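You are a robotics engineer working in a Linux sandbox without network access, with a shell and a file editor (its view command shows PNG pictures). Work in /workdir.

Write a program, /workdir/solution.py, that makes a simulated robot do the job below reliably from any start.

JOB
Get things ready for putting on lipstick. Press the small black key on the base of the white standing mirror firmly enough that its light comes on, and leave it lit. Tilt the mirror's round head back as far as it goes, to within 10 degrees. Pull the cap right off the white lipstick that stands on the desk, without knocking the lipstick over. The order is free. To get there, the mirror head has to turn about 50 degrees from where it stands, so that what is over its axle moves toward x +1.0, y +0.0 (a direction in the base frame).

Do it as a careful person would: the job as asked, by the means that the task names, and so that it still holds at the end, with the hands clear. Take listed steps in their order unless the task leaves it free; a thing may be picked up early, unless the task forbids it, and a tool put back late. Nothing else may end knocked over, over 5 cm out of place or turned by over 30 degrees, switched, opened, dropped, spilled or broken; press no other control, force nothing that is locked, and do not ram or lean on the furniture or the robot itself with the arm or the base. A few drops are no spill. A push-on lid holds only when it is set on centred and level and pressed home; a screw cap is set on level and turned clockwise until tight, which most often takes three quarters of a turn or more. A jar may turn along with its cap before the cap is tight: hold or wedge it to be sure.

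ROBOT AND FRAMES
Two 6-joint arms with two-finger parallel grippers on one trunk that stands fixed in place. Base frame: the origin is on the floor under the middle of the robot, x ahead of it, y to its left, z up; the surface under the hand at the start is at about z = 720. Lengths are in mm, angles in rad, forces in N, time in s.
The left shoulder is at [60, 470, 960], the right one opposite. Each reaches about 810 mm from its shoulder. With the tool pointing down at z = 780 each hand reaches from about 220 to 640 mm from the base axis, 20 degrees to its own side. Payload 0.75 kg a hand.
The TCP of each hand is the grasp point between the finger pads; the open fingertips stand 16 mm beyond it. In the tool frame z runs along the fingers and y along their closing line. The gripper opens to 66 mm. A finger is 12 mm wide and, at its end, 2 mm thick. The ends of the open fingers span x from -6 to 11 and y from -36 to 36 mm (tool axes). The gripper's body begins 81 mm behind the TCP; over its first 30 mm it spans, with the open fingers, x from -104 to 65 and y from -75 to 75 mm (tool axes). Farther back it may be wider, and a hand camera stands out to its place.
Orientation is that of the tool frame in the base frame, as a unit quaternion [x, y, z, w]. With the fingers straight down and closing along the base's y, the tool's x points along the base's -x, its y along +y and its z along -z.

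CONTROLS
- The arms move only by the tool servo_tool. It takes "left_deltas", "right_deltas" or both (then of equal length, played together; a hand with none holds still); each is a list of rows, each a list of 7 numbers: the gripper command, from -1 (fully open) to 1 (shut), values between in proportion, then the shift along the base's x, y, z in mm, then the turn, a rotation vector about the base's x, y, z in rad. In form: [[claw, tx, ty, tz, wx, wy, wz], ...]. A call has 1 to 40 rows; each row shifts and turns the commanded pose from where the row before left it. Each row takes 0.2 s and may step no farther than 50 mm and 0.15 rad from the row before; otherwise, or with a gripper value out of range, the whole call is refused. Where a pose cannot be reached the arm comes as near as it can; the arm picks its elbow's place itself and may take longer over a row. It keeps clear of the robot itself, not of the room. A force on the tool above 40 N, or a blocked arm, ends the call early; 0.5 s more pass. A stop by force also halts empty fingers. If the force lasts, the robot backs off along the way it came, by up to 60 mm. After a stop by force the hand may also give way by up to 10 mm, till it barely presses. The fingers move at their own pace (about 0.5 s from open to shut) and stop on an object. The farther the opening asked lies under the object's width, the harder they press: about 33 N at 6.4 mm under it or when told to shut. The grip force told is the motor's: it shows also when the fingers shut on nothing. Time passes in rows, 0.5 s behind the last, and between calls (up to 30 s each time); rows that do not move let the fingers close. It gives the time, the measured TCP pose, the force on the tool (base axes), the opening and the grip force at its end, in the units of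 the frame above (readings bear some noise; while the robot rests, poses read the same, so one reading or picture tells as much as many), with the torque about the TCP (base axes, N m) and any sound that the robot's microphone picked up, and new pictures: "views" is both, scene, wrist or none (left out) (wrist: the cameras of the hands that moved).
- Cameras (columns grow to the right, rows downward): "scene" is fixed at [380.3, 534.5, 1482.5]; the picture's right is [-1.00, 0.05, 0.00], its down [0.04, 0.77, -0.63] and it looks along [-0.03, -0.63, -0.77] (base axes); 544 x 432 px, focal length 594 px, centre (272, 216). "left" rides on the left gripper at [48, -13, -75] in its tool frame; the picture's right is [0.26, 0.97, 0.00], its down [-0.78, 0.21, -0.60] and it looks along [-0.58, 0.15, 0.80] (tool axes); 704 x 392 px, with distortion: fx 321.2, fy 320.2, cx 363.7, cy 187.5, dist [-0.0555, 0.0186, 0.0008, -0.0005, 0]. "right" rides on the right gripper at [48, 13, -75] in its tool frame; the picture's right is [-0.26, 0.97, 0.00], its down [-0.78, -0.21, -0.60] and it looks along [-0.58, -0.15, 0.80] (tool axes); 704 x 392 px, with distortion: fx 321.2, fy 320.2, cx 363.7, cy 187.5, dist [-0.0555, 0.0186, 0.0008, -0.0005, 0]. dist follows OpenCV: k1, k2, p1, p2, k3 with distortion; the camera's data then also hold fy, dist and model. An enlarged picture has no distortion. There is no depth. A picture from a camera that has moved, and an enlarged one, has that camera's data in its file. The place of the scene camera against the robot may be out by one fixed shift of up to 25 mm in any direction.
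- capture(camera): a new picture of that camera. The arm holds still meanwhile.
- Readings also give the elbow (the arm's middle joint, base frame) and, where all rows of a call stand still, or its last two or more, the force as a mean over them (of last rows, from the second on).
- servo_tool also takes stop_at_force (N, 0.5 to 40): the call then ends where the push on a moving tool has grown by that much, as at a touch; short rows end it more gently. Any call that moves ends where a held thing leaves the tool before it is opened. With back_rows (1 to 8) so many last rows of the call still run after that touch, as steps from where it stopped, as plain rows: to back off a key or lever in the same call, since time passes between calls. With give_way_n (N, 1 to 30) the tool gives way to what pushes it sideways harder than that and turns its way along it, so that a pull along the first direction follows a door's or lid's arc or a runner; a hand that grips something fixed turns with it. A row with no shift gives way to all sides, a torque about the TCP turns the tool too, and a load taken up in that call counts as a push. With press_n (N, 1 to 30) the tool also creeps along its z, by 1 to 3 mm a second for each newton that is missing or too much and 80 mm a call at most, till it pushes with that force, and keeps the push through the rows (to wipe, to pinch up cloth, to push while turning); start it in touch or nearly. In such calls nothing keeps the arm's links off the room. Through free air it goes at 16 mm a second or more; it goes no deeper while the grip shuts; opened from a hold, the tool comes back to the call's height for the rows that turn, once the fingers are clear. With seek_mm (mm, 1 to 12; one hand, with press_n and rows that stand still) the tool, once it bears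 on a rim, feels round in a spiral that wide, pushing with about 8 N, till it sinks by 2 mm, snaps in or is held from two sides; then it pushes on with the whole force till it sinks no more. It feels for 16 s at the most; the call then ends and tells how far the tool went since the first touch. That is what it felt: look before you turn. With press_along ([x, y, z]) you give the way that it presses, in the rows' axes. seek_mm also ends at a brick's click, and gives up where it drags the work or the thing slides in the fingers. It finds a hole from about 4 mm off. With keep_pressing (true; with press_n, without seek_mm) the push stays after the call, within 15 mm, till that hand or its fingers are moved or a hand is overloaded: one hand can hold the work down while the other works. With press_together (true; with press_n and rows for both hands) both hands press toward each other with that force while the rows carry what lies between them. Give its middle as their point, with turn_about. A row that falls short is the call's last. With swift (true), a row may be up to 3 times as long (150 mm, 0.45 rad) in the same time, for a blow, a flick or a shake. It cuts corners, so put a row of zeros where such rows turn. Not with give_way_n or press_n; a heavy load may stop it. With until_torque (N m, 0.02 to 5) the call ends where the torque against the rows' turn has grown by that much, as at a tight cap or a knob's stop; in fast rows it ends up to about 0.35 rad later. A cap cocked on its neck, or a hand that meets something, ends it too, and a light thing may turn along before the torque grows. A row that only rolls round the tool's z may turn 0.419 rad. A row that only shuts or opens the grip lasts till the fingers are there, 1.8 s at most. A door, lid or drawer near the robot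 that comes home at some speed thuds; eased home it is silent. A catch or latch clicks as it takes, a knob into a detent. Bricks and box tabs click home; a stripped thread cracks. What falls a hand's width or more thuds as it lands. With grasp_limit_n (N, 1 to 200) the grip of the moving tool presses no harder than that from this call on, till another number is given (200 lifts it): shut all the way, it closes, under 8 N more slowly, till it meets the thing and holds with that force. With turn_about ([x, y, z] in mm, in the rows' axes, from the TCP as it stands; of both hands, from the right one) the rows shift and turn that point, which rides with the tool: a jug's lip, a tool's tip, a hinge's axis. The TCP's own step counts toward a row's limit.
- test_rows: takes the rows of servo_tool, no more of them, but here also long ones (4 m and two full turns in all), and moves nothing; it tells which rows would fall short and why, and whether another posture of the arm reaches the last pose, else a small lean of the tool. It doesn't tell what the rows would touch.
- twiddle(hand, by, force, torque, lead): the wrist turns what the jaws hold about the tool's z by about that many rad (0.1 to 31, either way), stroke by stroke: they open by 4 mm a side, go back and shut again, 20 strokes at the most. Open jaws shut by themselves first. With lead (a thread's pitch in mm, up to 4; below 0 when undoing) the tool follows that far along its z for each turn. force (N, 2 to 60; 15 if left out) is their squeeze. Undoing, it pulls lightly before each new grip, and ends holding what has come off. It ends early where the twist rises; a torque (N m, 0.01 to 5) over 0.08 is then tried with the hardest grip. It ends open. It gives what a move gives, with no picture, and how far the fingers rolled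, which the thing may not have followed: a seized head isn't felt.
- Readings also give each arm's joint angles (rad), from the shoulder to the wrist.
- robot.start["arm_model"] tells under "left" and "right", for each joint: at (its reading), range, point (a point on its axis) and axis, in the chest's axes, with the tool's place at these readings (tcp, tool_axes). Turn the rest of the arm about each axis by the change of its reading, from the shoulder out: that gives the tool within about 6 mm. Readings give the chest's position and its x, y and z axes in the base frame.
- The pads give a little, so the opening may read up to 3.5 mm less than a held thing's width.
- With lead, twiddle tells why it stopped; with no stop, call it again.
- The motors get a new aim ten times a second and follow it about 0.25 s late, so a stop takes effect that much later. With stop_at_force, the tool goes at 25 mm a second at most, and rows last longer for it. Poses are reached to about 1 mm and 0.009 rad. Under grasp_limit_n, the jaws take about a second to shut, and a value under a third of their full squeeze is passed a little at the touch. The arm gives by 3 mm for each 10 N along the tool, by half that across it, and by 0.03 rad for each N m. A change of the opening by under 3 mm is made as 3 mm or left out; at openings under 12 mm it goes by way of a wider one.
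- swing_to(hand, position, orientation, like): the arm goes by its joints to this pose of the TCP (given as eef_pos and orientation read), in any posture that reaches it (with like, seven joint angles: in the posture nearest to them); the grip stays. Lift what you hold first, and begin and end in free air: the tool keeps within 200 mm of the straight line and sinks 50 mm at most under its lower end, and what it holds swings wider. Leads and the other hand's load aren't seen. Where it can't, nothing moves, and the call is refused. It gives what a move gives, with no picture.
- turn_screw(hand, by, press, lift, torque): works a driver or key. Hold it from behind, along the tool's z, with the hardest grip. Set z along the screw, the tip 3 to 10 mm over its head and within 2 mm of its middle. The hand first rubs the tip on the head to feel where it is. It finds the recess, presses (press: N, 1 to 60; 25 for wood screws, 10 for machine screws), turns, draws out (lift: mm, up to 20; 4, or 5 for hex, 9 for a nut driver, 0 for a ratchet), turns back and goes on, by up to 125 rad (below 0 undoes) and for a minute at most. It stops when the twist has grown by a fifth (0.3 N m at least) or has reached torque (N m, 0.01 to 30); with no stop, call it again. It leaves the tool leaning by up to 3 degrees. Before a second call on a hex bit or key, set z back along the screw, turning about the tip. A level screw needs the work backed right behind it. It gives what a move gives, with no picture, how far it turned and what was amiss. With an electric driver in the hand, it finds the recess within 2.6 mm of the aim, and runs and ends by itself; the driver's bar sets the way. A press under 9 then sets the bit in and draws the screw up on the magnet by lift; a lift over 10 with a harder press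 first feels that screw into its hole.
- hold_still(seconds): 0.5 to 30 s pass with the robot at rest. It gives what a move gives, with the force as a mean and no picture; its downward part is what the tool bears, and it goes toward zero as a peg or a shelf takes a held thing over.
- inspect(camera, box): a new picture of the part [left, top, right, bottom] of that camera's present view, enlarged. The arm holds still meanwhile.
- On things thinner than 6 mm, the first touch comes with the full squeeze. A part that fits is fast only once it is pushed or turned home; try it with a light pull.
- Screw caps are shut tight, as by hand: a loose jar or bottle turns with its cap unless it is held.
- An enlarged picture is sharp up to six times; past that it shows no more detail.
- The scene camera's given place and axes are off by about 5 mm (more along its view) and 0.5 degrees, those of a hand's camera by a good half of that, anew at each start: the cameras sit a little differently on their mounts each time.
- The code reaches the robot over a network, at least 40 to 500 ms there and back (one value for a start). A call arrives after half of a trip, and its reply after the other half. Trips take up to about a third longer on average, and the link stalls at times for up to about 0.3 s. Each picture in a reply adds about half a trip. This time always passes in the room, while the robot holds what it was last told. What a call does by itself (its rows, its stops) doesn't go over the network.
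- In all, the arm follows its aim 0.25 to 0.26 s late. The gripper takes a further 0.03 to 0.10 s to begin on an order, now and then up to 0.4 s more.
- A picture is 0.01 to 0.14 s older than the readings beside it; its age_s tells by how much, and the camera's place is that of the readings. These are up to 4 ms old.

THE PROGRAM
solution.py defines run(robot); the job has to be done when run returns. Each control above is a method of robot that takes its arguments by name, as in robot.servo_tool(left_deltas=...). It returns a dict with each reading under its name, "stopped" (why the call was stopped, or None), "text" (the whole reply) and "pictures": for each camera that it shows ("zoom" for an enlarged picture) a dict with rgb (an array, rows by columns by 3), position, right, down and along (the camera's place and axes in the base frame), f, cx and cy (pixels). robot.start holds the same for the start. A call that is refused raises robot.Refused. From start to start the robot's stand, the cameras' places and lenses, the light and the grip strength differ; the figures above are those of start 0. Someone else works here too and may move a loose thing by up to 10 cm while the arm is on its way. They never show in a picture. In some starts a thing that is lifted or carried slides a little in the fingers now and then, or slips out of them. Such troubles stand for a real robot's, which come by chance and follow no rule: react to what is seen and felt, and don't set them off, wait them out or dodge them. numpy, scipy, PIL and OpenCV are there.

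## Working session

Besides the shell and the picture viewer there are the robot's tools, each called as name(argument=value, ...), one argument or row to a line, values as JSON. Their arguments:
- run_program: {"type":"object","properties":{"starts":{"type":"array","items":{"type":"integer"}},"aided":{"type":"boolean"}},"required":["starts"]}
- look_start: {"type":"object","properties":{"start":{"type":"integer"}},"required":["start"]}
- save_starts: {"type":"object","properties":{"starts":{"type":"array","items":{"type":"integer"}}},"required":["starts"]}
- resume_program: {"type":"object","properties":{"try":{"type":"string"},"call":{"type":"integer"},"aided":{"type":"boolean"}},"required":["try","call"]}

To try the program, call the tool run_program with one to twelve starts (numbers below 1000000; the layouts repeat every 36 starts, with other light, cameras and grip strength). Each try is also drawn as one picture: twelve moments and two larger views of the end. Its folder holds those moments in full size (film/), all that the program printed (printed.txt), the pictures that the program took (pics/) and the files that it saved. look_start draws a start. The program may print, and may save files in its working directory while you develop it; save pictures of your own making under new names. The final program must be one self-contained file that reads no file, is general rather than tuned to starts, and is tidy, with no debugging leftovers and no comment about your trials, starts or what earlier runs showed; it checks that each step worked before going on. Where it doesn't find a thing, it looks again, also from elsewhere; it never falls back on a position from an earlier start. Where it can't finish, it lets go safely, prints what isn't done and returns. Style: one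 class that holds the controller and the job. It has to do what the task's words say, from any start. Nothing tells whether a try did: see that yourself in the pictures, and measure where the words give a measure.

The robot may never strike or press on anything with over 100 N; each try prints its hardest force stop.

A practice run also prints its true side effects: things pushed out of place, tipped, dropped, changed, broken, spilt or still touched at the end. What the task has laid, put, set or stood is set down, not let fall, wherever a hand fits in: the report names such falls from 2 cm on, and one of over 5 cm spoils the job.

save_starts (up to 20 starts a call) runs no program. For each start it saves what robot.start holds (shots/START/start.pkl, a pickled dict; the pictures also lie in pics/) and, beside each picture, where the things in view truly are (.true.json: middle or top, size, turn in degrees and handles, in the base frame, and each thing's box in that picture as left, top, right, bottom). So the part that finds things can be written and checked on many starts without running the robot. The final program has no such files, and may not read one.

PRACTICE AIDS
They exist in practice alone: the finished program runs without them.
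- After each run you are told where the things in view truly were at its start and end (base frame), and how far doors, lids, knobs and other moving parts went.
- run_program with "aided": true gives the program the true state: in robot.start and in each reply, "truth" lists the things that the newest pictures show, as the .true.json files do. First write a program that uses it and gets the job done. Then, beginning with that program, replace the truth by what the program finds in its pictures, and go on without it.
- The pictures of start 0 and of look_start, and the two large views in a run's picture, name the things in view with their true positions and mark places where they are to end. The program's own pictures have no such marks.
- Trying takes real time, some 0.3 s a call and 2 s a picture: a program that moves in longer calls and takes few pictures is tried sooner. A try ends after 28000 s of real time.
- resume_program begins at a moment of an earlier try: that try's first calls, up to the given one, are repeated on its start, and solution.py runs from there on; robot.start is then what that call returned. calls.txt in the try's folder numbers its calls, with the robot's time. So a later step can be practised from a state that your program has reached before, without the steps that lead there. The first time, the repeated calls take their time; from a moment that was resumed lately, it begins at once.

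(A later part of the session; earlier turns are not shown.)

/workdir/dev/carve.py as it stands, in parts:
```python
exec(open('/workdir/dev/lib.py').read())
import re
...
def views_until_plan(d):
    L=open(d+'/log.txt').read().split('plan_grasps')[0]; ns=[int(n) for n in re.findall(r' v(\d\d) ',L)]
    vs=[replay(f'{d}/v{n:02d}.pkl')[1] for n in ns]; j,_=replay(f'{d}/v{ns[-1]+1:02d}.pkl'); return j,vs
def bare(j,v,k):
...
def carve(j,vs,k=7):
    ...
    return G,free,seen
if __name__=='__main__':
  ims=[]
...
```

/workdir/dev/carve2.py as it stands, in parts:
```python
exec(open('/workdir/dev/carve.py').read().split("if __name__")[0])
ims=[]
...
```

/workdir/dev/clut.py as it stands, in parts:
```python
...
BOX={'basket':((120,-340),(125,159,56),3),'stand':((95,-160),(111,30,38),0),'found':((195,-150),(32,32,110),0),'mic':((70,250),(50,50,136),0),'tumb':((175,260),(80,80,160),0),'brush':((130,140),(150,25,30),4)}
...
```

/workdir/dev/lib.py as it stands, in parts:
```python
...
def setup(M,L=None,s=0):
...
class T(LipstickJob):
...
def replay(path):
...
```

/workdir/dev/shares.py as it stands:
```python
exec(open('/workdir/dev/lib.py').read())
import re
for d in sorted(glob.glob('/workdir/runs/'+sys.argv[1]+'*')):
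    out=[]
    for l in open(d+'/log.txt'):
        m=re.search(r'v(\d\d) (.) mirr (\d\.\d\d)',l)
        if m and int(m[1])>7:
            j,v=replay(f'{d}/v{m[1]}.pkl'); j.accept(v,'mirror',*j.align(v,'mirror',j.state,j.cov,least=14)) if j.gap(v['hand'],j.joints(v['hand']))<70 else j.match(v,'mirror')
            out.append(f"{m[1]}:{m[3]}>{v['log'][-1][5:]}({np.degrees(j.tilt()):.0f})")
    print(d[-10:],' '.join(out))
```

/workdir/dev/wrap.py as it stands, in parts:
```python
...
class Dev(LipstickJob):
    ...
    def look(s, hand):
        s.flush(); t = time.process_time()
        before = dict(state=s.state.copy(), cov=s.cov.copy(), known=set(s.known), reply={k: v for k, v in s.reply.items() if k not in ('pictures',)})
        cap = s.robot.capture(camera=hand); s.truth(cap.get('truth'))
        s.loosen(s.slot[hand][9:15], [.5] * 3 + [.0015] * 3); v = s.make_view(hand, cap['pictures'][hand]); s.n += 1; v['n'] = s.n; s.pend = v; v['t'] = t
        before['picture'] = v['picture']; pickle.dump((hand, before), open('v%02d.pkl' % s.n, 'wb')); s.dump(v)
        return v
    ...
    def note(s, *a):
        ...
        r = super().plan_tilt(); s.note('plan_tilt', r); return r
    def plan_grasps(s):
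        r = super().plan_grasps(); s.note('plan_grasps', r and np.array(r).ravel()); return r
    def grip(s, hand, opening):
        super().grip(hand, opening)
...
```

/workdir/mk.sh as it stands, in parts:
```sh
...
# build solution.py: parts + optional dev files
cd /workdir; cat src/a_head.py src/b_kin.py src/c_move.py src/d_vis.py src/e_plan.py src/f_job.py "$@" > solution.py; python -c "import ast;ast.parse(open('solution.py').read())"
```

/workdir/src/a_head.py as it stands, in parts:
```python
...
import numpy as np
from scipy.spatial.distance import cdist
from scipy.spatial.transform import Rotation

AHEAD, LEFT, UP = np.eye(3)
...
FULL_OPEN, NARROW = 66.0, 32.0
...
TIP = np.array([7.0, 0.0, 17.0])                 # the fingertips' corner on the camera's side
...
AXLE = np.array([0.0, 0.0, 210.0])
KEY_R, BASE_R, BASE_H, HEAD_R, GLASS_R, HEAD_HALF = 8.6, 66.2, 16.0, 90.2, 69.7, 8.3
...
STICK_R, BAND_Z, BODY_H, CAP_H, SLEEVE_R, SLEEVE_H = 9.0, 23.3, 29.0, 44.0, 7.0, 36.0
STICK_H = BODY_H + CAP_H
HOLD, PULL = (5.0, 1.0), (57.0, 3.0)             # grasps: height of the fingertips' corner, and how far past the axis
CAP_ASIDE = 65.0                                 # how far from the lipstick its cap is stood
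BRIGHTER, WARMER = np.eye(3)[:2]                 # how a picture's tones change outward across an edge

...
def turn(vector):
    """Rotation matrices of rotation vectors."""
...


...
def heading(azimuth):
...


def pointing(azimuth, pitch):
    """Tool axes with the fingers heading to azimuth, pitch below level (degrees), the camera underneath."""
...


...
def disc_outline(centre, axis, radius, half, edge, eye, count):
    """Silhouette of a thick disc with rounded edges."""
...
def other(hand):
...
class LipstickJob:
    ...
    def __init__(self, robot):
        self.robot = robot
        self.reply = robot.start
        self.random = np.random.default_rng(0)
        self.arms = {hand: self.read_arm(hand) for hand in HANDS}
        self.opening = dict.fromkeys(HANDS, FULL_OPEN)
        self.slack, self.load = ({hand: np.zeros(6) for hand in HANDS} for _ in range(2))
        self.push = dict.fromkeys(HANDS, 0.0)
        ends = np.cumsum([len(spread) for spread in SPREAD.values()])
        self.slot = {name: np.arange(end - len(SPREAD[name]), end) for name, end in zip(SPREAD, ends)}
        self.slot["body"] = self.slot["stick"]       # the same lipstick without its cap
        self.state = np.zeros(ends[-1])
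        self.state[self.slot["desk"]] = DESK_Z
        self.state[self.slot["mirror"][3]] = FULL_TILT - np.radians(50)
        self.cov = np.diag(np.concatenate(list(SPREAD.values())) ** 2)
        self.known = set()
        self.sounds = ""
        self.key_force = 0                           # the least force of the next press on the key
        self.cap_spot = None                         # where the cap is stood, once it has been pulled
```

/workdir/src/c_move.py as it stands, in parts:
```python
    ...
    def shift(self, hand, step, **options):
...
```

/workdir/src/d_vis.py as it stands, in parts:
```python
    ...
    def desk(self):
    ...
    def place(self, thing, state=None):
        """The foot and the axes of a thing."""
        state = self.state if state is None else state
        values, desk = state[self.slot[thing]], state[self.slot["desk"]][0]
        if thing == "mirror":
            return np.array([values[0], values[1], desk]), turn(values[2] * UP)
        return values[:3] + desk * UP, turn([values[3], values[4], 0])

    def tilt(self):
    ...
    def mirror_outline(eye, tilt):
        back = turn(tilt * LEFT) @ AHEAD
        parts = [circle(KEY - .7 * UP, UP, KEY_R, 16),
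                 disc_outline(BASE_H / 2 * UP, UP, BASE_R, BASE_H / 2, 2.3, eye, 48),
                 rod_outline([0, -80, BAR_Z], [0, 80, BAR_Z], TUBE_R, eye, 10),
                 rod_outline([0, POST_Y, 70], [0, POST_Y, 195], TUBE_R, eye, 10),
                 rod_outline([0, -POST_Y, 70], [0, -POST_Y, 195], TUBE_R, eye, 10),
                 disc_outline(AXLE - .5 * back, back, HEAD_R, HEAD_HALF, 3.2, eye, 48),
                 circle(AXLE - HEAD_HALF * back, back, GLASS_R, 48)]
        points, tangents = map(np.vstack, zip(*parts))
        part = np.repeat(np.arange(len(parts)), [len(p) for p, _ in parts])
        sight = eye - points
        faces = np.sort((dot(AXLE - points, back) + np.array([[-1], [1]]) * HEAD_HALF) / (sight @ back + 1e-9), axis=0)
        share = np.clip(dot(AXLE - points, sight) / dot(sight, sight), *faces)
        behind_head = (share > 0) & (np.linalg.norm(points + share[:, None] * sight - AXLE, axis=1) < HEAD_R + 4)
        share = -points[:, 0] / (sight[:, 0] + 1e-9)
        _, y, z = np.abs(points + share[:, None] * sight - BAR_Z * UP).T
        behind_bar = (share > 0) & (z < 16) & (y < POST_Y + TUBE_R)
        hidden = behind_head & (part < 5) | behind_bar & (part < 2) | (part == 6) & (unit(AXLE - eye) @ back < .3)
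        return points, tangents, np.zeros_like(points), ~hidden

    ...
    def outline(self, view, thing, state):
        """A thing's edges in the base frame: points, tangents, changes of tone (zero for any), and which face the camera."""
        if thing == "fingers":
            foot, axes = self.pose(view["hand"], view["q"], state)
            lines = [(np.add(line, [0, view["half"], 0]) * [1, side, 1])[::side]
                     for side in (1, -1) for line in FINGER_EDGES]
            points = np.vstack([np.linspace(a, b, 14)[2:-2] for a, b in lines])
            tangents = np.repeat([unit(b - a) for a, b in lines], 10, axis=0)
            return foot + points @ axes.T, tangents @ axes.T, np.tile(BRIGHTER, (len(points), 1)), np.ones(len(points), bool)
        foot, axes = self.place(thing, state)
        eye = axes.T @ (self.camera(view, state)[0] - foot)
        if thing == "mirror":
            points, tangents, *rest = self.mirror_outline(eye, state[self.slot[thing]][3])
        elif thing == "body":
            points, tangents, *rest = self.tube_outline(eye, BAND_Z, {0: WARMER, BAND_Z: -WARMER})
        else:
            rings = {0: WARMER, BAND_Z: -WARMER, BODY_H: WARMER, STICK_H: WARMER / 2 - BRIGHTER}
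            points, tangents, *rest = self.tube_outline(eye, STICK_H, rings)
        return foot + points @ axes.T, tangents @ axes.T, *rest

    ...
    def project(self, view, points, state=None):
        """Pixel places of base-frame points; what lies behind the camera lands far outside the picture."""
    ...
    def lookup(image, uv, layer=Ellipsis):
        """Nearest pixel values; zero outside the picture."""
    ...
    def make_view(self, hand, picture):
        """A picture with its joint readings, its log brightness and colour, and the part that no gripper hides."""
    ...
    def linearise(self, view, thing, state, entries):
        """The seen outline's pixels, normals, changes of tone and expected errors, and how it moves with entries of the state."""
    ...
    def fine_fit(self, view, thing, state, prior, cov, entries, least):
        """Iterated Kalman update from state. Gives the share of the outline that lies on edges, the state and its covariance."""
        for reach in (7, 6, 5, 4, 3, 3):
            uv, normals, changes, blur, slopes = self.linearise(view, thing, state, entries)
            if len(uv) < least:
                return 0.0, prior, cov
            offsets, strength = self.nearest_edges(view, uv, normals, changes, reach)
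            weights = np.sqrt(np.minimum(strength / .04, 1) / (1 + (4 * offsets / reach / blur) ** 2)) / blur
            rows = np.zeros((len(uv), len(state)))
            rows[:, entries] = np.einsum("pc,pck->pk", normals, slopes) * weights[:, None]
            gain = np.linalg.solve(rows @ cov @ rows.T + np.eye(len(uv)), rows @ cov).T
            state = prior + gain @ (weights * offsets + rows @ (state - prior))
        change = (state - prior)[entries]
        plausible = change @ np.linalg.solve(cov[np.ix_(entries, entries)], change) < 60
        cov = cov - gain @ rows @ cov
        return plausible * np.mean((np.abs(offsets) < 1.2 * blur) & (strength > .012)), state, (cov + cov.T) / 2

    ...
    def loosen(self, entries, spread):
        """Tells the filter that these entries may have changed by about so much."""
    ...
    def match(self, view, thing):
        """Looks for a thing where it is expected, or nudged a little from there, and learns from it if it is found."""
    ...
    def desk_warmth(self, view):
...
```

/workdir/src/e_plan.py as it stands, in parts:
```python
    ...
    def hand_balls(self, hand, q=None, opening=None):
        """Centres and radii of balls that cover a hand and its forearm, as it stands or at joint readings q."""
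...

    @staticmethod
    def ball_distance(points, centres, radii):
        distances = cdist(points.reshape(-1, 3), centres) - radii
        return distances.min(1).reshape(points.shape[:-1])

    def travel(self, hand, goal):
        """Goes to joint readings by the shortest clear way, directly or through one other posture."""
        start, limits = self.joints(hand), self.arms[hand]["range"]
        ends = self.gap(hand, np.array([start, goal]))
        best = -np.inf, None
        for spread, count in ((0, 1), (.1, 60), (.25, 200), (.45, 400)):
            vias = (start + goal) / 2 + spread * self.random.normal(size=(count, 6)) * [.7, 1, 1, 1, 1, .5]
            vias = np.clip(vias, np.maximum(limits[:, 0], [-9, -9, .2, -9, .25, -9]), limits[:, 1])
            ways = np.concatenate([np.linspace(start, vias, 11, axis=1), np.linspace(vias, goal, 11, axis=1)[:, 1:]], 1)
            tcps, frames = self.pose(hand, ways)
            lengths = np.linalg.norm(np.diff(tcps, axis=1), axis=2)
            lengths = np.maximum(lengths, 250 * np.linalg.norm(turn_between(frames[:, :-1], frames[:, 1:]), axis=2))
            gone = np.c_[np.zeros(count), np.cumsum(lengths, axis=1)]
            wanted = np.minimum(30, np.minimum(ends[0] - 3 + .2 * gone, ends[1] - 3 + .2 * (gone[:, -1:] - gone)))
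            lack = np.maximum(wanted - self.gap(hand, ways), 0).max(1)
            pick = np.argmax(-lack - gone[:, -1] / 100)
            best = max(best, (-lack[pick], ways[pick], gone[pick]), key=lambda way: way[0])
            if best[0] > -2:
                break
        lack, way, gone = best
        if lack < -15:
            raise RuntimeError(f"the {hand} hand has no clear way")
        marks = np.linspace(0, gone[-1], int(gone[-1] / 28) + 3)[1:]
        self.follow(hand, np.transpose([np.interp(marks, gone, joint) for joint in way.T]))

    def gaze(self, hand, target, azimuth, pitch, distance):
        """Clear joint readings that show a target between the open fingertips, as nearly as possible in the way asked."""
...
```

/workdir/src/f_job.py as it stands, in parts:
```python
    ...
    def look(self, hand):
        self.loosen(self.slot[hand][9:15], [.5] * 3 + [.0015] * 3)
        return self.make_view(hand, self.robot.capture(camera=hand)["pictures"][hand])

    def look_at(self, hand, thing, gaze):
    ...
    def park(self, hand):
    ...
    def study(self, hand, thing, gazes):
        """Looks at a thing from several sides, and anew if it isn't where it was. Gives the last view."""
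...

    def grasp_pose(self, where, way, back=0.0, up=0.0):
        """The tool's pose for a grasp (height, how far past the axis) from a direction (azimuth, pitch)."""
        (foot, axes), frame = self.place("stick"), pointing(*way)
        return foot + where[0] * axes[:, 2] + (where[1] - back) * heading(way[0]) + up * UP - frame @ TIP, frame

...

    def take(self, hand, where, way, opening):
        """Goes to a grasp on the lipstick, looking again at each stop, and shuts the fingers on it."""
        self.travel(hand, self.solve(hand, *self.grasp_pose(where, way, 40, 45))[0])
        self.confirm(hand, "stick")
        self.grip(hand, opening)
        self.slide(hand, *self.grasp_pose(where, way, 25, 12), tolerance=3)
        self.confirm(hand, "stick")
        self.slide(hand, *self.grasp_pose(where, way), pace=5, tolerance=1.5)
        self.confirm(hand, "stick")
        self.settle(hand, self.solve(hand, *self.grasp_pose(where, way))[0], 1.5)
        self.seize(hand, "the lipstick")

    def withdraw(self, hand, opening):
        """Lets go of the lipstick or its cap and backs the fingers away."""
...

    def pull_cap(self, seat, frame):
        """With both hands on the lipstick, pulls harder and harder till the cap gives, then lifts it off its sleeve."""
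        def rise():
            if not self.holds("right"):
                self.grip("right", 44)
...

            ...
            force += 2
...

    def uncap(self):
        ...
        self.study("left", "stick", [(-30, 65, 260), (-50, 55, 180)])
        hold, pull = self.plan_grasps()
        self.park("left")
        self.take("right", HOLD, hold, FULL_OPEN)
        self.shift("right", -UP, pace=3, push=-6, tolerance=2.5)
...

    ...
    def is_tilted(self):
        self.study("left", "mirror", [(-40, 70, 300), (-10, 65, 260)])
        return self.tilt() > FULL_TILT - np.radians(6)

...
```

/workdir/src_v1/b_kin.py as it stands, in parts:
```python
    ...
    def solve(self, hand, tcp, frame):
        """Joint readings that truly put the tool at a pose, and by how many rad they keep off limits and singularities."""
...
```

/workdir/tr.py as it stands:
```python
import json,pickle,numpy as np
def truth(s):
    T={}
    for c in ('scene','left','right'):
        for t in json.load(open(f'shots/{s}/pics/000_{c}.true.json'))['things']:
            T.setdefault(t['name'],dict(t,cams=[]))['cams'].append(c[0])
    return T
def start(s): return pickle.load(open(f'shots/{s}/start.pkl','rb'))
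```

View /workdir/v/a.png

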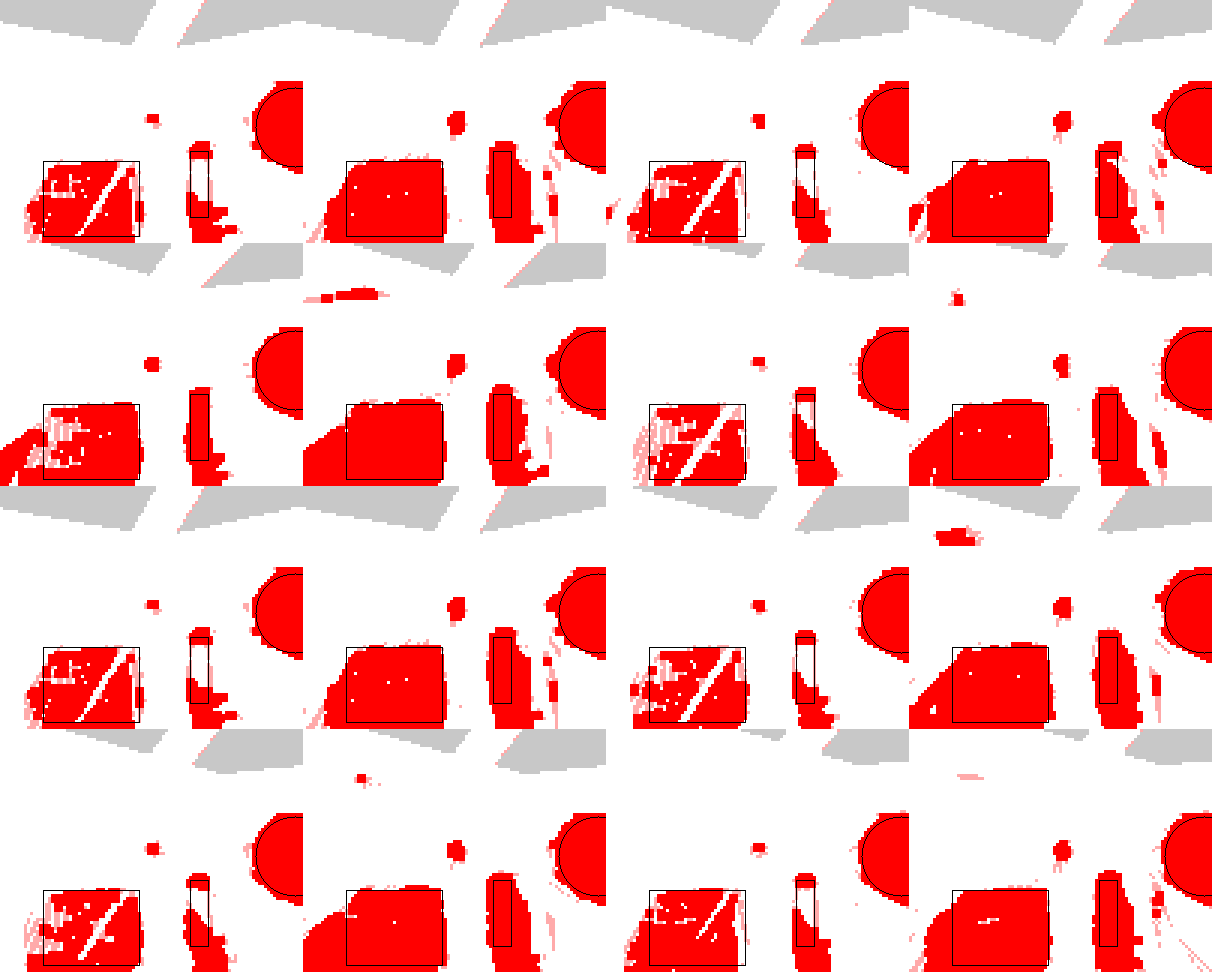

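```bash
cd /workdir && python - <<'E'
def sub(f,a,b):
    s=open(f).read(); assert s.count(a)==1,(f,a,s.count(a)); open(f,'w').write(s.replace(a,b))
A,C,D,P,F=['src/'+n+'.py' for n in('a_head','c_move','d_vis','e_plan','f_job')]
sub(A,'HOLD, PULL = (5.0, 1.0)','HOLD, PULL = (5.0, 3.5)')
sub(A,'from scipy.spatial.distance import cdist\n','from scipy.spatial import KDTree\nfrom scipy.spatial.distance import cdist\n')
sub(A,'''BRIGHTER, WARMER =''','''CLUTTER_H = 70.0                                 # the height taken for whatever else stands near the lipstick
BRIGHTER, WARMER =''')
sub(A,'''        self.slot["body"] = self.slot["stick"]       # the same lipstick without its cap
''','''        self.slot.update(head=self.slot["mirror"], body=self.slot["stick"])
''')
sub(A,'''        self.sounds = ""
''','''        self.views = []                              # the latest few pictures
        self.sounds = ""
''')
sub(D,'''        if thing == "mirror":
            return np.array([values[0]''','''        if thing in ("mirror", "head"):
            return np.array([values[0]''')
sub(D,'''        elif thing == "body":
''','''        elif thing == "head":
            points, tangents = self.head_outline(eye, turn(state[self.slot[thing]][3] * LEFT) @ AHEAD)
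            rest = np.zeros_like(points), np.ones(len(points), bool)
        elif thing == "body":
''')
sub(D,'''    @staticmethod
    def mirror_outline(eye, tilt):''','''    @staticmethod
    def head_outline(eye, back):
        return disc_outline(AXLE - .5 * back, back, HEAD_R, HEAD_HALF, 3.2, eye, 48)

    def mirror_outline(self, eye, tilt):''')
sub(D,'''                 disc_outline(AXLE - .5 * back, back, HEAD_R, HEAD_HALF, 3.2, eye, 48),''','''                 self.head_outline(eye, back),''')
sub(D,'''        return plausible * np.mean((np.abs(offsets) < 1.2 * blur) & (strength > .012)), state, (cov + cov.T) / 2''','''        hits = (np.abs(offsets) < 1.2 * blur) & (strength > .012)
        dazzled = ~hits & (self.lookup(view["glare"], uv) > 0)
        return plausible * hits.sum() / (len(uv) - dazzled.sum() / 2), state, (cov + cov.T) / 2''')
sub(F,'''        return self.make_view(hand, self.robot.capture(camera=hand)["pictures"][hand])
''','''        self.views = self.views[-5:] + [self.make_view(hand, self.robot.capture(camera=hand)["pictures"][hand])]
        return self.views[-1]
''')
sub(F,'''        self.study("left", "mirror", [(-40, 70, 300), (-10, 65, 260)])
        return self.tilt() >''','''        view = self.study("left", "mirror", [(-40, 70, 300), (-10, 65, 260)])
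        return self.match(view, "head") and self.tilt() >''')
s=open(F).read(); a=s.index('    def grasp_pose('); b=s.index('    def take(')
s=s[:a]+'''    def grasp_pose(self, where, way, back=0.0, up=0.0, move=0.0):
        """The tool's pose for a grasp from a direction (azimuth, pitch), after the lipstick has made a move."""
        (foot, axes), frame = self.place("stick"), pointing(*way)
        return foot + move + where[0] * axes[:, 2] + (where[1] - back) * heading(way[0]) + up * UP - frame @ TIP, frame

    def grasps(self, hand, where, pitches, stops, clutter):
        """The better ways to a grasp: their costs, directions, and joint readings at each stop (back, up, move)."""
        ways = azimuth, pitch = np.reshape(np.meshgrid(np.arange(-100, 101, 5), pitches), (2, -1))
        q, room = zip(*(self.solve(hand, *self.grasp_pose(where, ways, *stop)) for stop in stops))
        q, room = np.stack(q, 1), np.min(room, axis=0)
        gap = self.gap(hand, q, NARROW, skip=("stick", "cap", "desk", other(hand))).min(1)
        gap = np.minimum(gap, self.clutter_gap(hand, q, clutter).min(1) + 5)
        costs = np.maximum(20 - gap, 0) + 100 * np.maximum(.15 - room, 0) + np.abs(pitch - pitches[0]) / 5
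        costs += np.maximum(np.abs(azimuth) - 50, 0) / 4
        order = [i for i in np.argsort(costs) if room[i] > .02 and gap[i] > 5][:100]
        return costs[order], ways.T[order], q[order]

    def plan_grasps(self, clutter, move=0.0):
        """The cost and the directions of the best pair of grasps: right hand on the body, left hand on the cap."""
        stops = [(0, 0, move), (30, 15, move), (0, 40, move), (CAP_ASIDE, -BODY_H, move)]
        holds = zip(*self.grasps("right", HOLD, (35,), stops[:2], clutter))
        costs, pulls, q = self.grasps("left", PULL, (48, 42, 54, 36, 30), stops, clutter)
        centres, radii = self.hand_balls("left", q, NARROW)
        best = np.inf, None, None
        for cost, hold, held in holds if len(q) else ():
            gaps = (self.ball_distance(centres, *self.hand_balls("right", held[0], 2 * STICK_R)) - radii).min((1, 2))
            totals = cost + costs + 3 * np.maximum(12 - gaps, 0) + np.where(gaps > 4, 0, np.inf)
            if totals.min() < best[0]:
                best = totals.min(), hold, pulls[np.argmin(totals)]
        return best

'''+s[b:]
s=s.replace('''    def pull_cap(self, seat, frame):''','''    def fetch(self, clutter):
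        """Draws the lipstick along the desk to a near place where both hands can get at it."""
        best = np.inf, None, None
        for move in sorted(np.mgrid[-120:91:30, -120:151:30].reshape(2, -1).T @ np.eye(2, 3), key=np.linalg.norm):
            cost = np.linalg.norm(move) / 4
            if cost < best[0]:
                stops = [(30, 15, 0), (0, 0, 0), (0, 0, move / 2), (0, 0, move), (30, 15, move)]
                costs, ways, _ = self.grasps("right", HOLD, (35,), stops, clutter)
                cost += costs[0] + self.plan_grasps(clutter, move)[0] if len(costs) else np.inf
                if cost < best[0]:
                    best = cost, move, ways[0]
        cost, move, way = best
        if np.isinf(cost):
            raise RuntimeError("the two hands can't both get at the lipstick")
        self.take("right", HOLD, way, FULL_OPEN)
        self.shift("right", move - UP, pace=5, push=-3, tolerance=3)
        self.state[self.slot["stick"][:3]] += move
        self.loosen(self.slot["stick"], [5, 5, .5, .01, .01])
        self.withdraw("right", 44)

    def pull_cap(self, seat, frame):''')
s=s.replace('''        hold, pull = self.plan_grasps()
        self.park("left")
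''','''        clutter = self.map_clutter()
        cost, hold, pull = self.plan_grasps(clutter)
        self.park("left")
        if np.isinf(cost):
            self.fetch(clutter)
            return
''')
open(F,'w').write(s)
sub(P,'''    def travel(self''','''    def map_clutter(self):
        """The places on the desk that the latest pictures show, but none of them as bare wood."""
        cells = np.moveaxis(np.mgrid[230:750:5, -500:500:5], 0, -1) @ np.eye(2, 3) + self.desk() * UP
        seen, bare = np.zeros((2, *cells.shape[:2]), bool)
        for view in self.views:
            brightness, warmth, _ = cv2.split(view["tones"])
            smooth = cv2.morphologyEx(brightness, cv2.MORPH_GRADIENT, np.ones((3, 3))) < .08
            wood = cv2.erode(np.uint8(view["free"] & smooth & (warmth > .6 * self.desk_warmth(view))), np.ones((5, 5)))
            uv = self.project(view, cells)
            seen |= self.lookup(view["free"], uv)
            bare |= self.lookup(wood > 0, uv)
        for thing, radius in (("mirror", BASE_R), ("stick", STICK_R)):
            bare |= np.linalg.norm(cells - self.place(thing)[0], axis=-1) < radius + 20
        taken = cv2.morphologyEx(np.uint8(seen & ~bare), cv2.MORPH_OPEN, np.ones((3, 3)))
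        return KDTree(cells[taken > 0, :2])

    def clutter_gap(self, hand, q, clutter):
        centres, radii = self.hand_balls(hand, q, NARROW)
        beside = clutter.query(centres[..., :2], distance_upper_bound=80)[0]
        return (np.hypot(beside, np.maximum(centres[..., 2] - self.desk() - CLUTTER_H, 0)) - radii).min(-1)

    def travel(self''')
W='dev/wrap.py'
sub(W,'''    def plan_grasps(s):
        r = super().plan_grasps(); s.note('plan_grasps', r and np.array(r).ravel()); return r
''','''    def plan_grasps(s, clutter, move=0.0):
        r = super().plan_grasps(clutter, move)
        if np.ndim(move) == 0: s.note('plan_grasps', '%.1f' % r[0], r[1], r[2]); np.save('clutter%d.npy' % s.n, clutter.data)
        return r
    def fetch(s, clutter):
        s.note('FETCH'); super().fetch(clutter)
''')
sub(W,'''s.n += 1;''','''s.views = s.views[-5:] + [v]; s.n += 1;''')
E
cat > dev/t_plan.py <<'E'
exec(open('/workdir/dev/carve.py').read().split("if __name__")[0])
import re
for d in sorted(glob.glob('/workdir/runs/01[45]*')):
    L=open(d+'/log.txt').read().split('plan_grasps')[0]; ns=[int(n) for n in re.findall(r' v(\d\d) ',L)]
    vs=[replay(f'{d}/v{n:02d}.pkl')[1] for n in ns[-6:]]; j,_=replay(f'{d}/v{ns[-1]+1:02d}.pkl'); j.views=vs
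    t=time.time(); c=j.map_clutter(); r=j.plan_grasps(c); t=time.time()-t
    q=j.solve('right',*j.grasp_pose(HOLD,r[1]))[0]
    print(d[-10:],len(c.data),'%.1f'%r[0],r[1],r[2],'cl %.0f'%j.clutter_gap('right',q,c),'%.1fs'%t,j.place('stick')[0][:2]-j.place('mirror')[0][:2])
E
python dev/t_plan.py
cat > dev/t_head.py <<'E'
exec(open('/workdir/dev/lib.py').read())
for d in sorted(glob.glob('/workdir/runs/01[45]*')):
    f=sorted(glob.glob(d+'/v??.pkl'))[-1]; out=[]
    for tl in (None,40,20):
        j,v=replay(f)
        if tl: j.state[j.slot['mirror'][3]]=np.radians(tl)
        j.match(v,'mirror'); j.match(v,'head'); out.append(' '.join(v['log'])+' %.0f'%np.degrees(j.tilt()))
    print(d[-10:],len(j.linearise(v,'head',j.state,[0])[0]),' | '.join(out))
E
python dev/t_head.py; python dev/shares.py 015_start5000
```

```text
14_start10 7455 31.5 [70 35] [-40  42] cl 20 0.1s [ -14.8 -238.6]
14_start11 6365 20.6 [75 35] [-35  42] cl 15 0.1s [ -11.1 -238.3]
14_start12 4635 20.6 [65 35] [-35  36] cl 27 0.1s [ -11.1 -238.2]
14_start13 5947 19.5 [75 35] [-35  42] cl 16 0.1s [ -12.4 -237.8]
14_start15 6548 19.7 [75 35] [-35  42] cl 15 0.1s [  -7.3 -239.6]
14_start16 4187 19.6 [75 35] [-35  42] cl 16 0.1s [  -9.6 -239.2]
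14_start17 5317 20.3 [75 35] [-35  42] cl 16 0.1s [  -5.2 -239.2]
14_start18 6937 26.7 [70 35] [-40  42] cl 22 0.1s [  -7.1 -239.7]
14_start19 6288 20.3 [70 35] [-40  42] cl 22 0.1s [ -10.4 -238.9]
014_start9 7457 22.6 [75 35] [-35  42] cl 13 0.1s [ -12.  -239.5]
_start1001 6214 20.3 [75 35] [-35  42] cl 17 0.1s [  -9.2 -239. ]
_start2002 7261 31.4 [70 35] [-40  42] cl 23 0.1s [ -10.6 -239.4]
015_start3 5882 20.1 [75 35] [-35  42] cl 14 0.1s [  -7.3 -238.8]
_start3003 6396 19.2 [75 35] [-35  42] cl 15 0.1s [  -6.8 -240. ]
_start4004 4259 20.4 [75 35] [-35  42] cl 15 0.2s [ -11.7 -240.2]
015_start5 5003 19.5 [75 35] [-35  42] cl 17 0.1s [  -3.9 -239.3]
start50005 5411 19.0 [75 35] [-35  42] cl 16 0.1s [  -5.5 -238.4]
tart600006 6696 18.3 [70 35] [-40  42] cl 20 0.1s [ -16.6 -240.6]
14_start10 18 mirr 0.92 head 1.00 60 | mirr 0.90 head 1.00 60 | mirr 0.70 head 0.00 20
14_start11 20 mirr 0.95 head 1.00 60 | mirr 0.96 head 1.00 60 | mirr 0.71 head 0.00 20
14_start12 21 mirr 0.95 head 1.00 59 | mirr 0.95 head 1.00 59 | mirr 0.70 head 0.00 20
14_start13 19 mirr 0.91 head 1.00 59 | mirr 0.90 head 1.00 58 | mirr 0.65 head 0.00 20
14_start15 19 mirr 0.93 head 1.00 57 | mirr 0.91 head 1.00 57 | mirr 0.63 head 0.00 20
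14_start16 17 mirr 0.84 head 1.00 60 | mirr 0.79 head 0.83 59 | mirr 0.61 head 0.00 20
14_start17 21 mirr 0.90 head 1.00 59 | mirr 0.91 head 1.00 59 | mirr 0.65 head 0.00 20
14_start18 19 mirr 0.93 head 1.00 59 | mirr 0.93 head 1.00 59 | mirr 0.68 head 0.00 20
14_start19 20 mirr 0.92 head 1.00 59 | mirr 0.92 head 1.00 58 | mirr 0.66 head 0.00 20
014_start9 21 mirr 0.90 head 1.00 58 | mirr 0.90 head 0.97 57 | mirr 0.67 head 0.00 20
_start1001 19 mirr 0.92 head 1.00 57 | mirr 0.92 head 1.00 57 | mirr 0.68 head 0.00 20
_start2002 19 mirr 0.92 head 1.00 56 | mirr 0.93 head 1.00 56 | mirr 0.64 head 0.00 20
015_start3 22 mirr 0.91 head 0.97 60 | mirr 0.64 head 0.00 40 | mirr 0.69 head 0.00 20
_start3003 17 mirr 0.89 head 1.00 60 | mirr 0.89 head 1.00 60 | mirr 0.65 head 0.00 20
_start4004 21 mirr 0.93 head 1.00 58 | mirr 0.94 head 1.00 58 | mirr 0.71 head 0.00 20
015_start5 20 mirr 0.90 head 1.00 60 | mirr 0.90 head 0.80 59 | mirr 0.65 head 0.00 20
start50005 18 mirr 0.88 head 1.00 60 | mirr 0.87 head 1.00 59 | mirr 0.64 head 0.00 20
tart600006 20 mirr 0.94 head 1.00 58 | mirr 0.88 head 0.73 57 | mirr 0.62 head 0.00 20
start50005 08:0.91>0.91(10) 09:0.90>0.92(10) 10:0.91>0.94(10) 11:0.94>0.95(10) 26:0.89>0.91(10) 27:0.94>0.96(10) 28:0.79>0.88(10) 29:0.57>0.72(10) 30:0.91>0.92(10) 31:0.95>0.96(10) 32:0.79>0.88(10) 33:0.83>0.91(10) 34:0.72>0.81(60) 35:0.82>0.88(60)
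```

```bash
cd /workdir && python - <<'E'
def sub(f,a,b):
    s=open(f).read(); assert s.count(a)==1,(f,a,s.count(a)); open(f,'w').write(s.replace(a,b))
D='src/d_vis.py'
sub(D,'''    def head_outline(eye, back):
        return disc_outline(AXLE - .5 * back, back, HEAD_R, HEAD_HALF, 3.2, eye, 48)''','''    def head_outline(eye, back, count):
        return disc_outline(AXLE - .5 * back, back, HEAD_R, HEAD_HALF, 3.2, eye, count)''')
sub(D,'self.head_outline(eye, back),','self.head_outline(eye, back, 48),')
sub(D,'@ AHEAD)\n            rest','@ AHEAD, 80)\n            rest')
E
python dev/t_head.py | cut -c1-110 | head -8
cat > dev/t_moves.py <<'E'
exec(open('/workdir/dev/clut.py').read().split("if __name__")[0])
def synth(M):
    pts=[]
    for n,(o,s,yaw) in BOX.items():
        g=np.mgrid[-s[0]/2-3:s[0]/2+4:5,-s[1]/2-3:s[1]/2+4:5].reshape(2,-1).T; pts.append(g+np.add(M,o))
    return KDTree(np.vstack(pts))
class Stop(Exception): pass
def tryfetch(j,c):
    def take(hand,where,way,op): j.way=way
    def shift(hand,step,**k): j.mv=step; raise Stop
    j.take,j.shift=take,shift
    try: j.fetch(c)
    except Stop: return '%4d,%4d@%2d'%(*j.mv[:2],j.way[0])
    except RuntimeError: return '    FAIL    '
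for M in [(480,180),(430,80)]:
    c=synth(M); print('lipstick moved, mirror',M); T=0
    for dx in(-90,-45,0,35,90):
        row=[]
        for dy in(-90,-45,0,45,90):
            L=np.add(M,[-10+dx,-240+dy])
            if np.hypot(dx,dy)>105 or c.query(L)[0]<14: row.append(' '*12); continue
            j=setup(M,L); r=j.plan_grasps(c); t=time.time()
            row.append('ok %3d/%3d  '%(r[1][0],r[2][0]) if np.isfinite(r[0]) else tryfetch(j,c)); T=max(T,time.time()-t)
        print('%4d'%dx,' | '.join(row))
    print('mirror moved; max time',T)
    for dx in(-95,-45,0,45,95):
        row=[]
        for dy in(-95,-45,0,45,95):
            if np.hypot(dx,dy)>106: row.append(' '*16); continue
            j=setup(np.add(M,[dx,dy]),np.add(M,[-10,-240])); r=j.plan_grasps(c); s=''
            for f in (j.plan_press,j.plan_tilt,lambda:[j.gaze('left',j.place('mirror')[0]+100*UP,*g) for g in[(-40,80,330),(30,75,300),(0,65,250),(-25,55,190),(-10,60,230),(-40,70,300)]]):
                try: f(); s+='+'
                except RuntimeError: s+='-'
            row.append(s+' '+('ok %3d/%3d  '%(r[1][0],r[2][0]) if np.isfinite(r[0]) else tryfetch(j,c)))
        print('%4d'%dx,' | '.join(row))
E
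python dev/t_moves.py
```

```text
14_start10 32 mirr 0.92 head 1.00 60 | mirr 0.90 head 1.00 60 | mirr 0.70 head 0.19 20
14_start11 34 mirr 0.95 head 1.00 60 | mirr 0.96 head 1.00 60 | mirr 0.71 head 0.26 20
14_start12 34 mirr 0.95 head 1.00 60 | mirr 0.95 head 1.00 59 | mirr 0.70 head 0.32 20
14_start13 30 mirr 0.91 head 1.00 59 | mirr 0.90 head 1.00 58 | mirr 0.65 head 0.28 20
14_start15 32 mirr 0.93 head 1.00 57 | mirr 0.91 head 1.00 57 | mirr 0.63 head 0.26 20
14_start16 29 mirr 0.84 head 1.00 60 | mirr 0.79 head 0.81 59 | mirr 0.61 head 0.17 20
14_start17 34 mirr 0.90 head 1.00 59 | mirr 0.91 head 1.00 59 | mirr 0.65 head 0.21 20
14_start18 32 mirr 0.93 head 1.00 59 | mirr 0.93 head 1.00 59 | mirr 0.68 head 0.22 20
lipstick moved, mirror (480, 180)
 -90              | ok  75/-90   | ok  80/-85   | ok  85/-80   |             
 -45 ok  90/-75   | ok  70/-40   | ok  75/-35   | ok  75/-35   | ok  80/-30  
   0 ok  55/-45   | ok  70/-35   | ok  70/-35   | ok  70/-30   | ok  70/-30  
  35  -30,  30@15 | ok  55/-40   | ok  60/-35   |  -30, -30@35 |             
  90              |              |     FAIL     |     FAIL     |             
mirror moved; max time 4.812433242797852
 -95                  | +++  -30, -60@25 | +++ ok  75/-20   | +++ ok  70/-30   |                 
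 -45 +++  -30, -30@60 | +++  -30, -30@25 | +++ ok  75/-25   | +++ ok  70/-35   | +++ ok  70/-35  
   0 +++ ok  75/-25   | +++ ok  70/-30   | +++ ok  70/-35   | +++ ok  70/-35   | +++ ok  35/-75  
  45 +++ ok  70/-35   | +++ ok  70/-35   | +++ ok  70/-35   | +++ ok  55/-70   | +++ ok  35/-75  
  95                  | +-+ ok  35/-75   | +-+ ok  35/-75   | +-+ ok  70/-90   |                 
lipstick moved, mirror (430, 80)
 -90              | ok  95/-80   | ok  90/-85   | ok  85/-80   |             
 -45  -30,  60@-65 | ok  90/-75   | ok  80/-50   | ok  75/-45   | ok  75/-45  
   0  -30,  90@-50 |  -30,  60@-50 | ok  70/-40   | ok  70/-35   | ok  70/-30  
  35  -60,  90@-45 |  -30,  30@-35 |  -30,   0@-30 |  -30,   0@30 |             
  90              |              |     FAIL     |     FAIL     |             
mirror moved; max time 4.778510570526123
 -95                  | -++    0,  90@70 | -++    0, 120@70 | -++ ok  65/-45   |                 
 -45 +++     FAIL     | +++     FAIL     | +++  -30,   0@70 | +++ ok  70/-40   | +++ ok  65/-45  
   0 +++  -30,   0@70 | +++ ok  70/-35   | +++ ok  70/-40   | +++ ok  65/-45   | +++ ok  65/-45  
  45 +++ ok  65/-45   | +++ ok  65/-45   | +++ ok  65/-45   | +++ ok  65/-45   | +++ ok  65/-45  
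  95                  | +++ ok  65/-45   | +++ ok  65/-45   | +++ ok  65/-45   |                 
```

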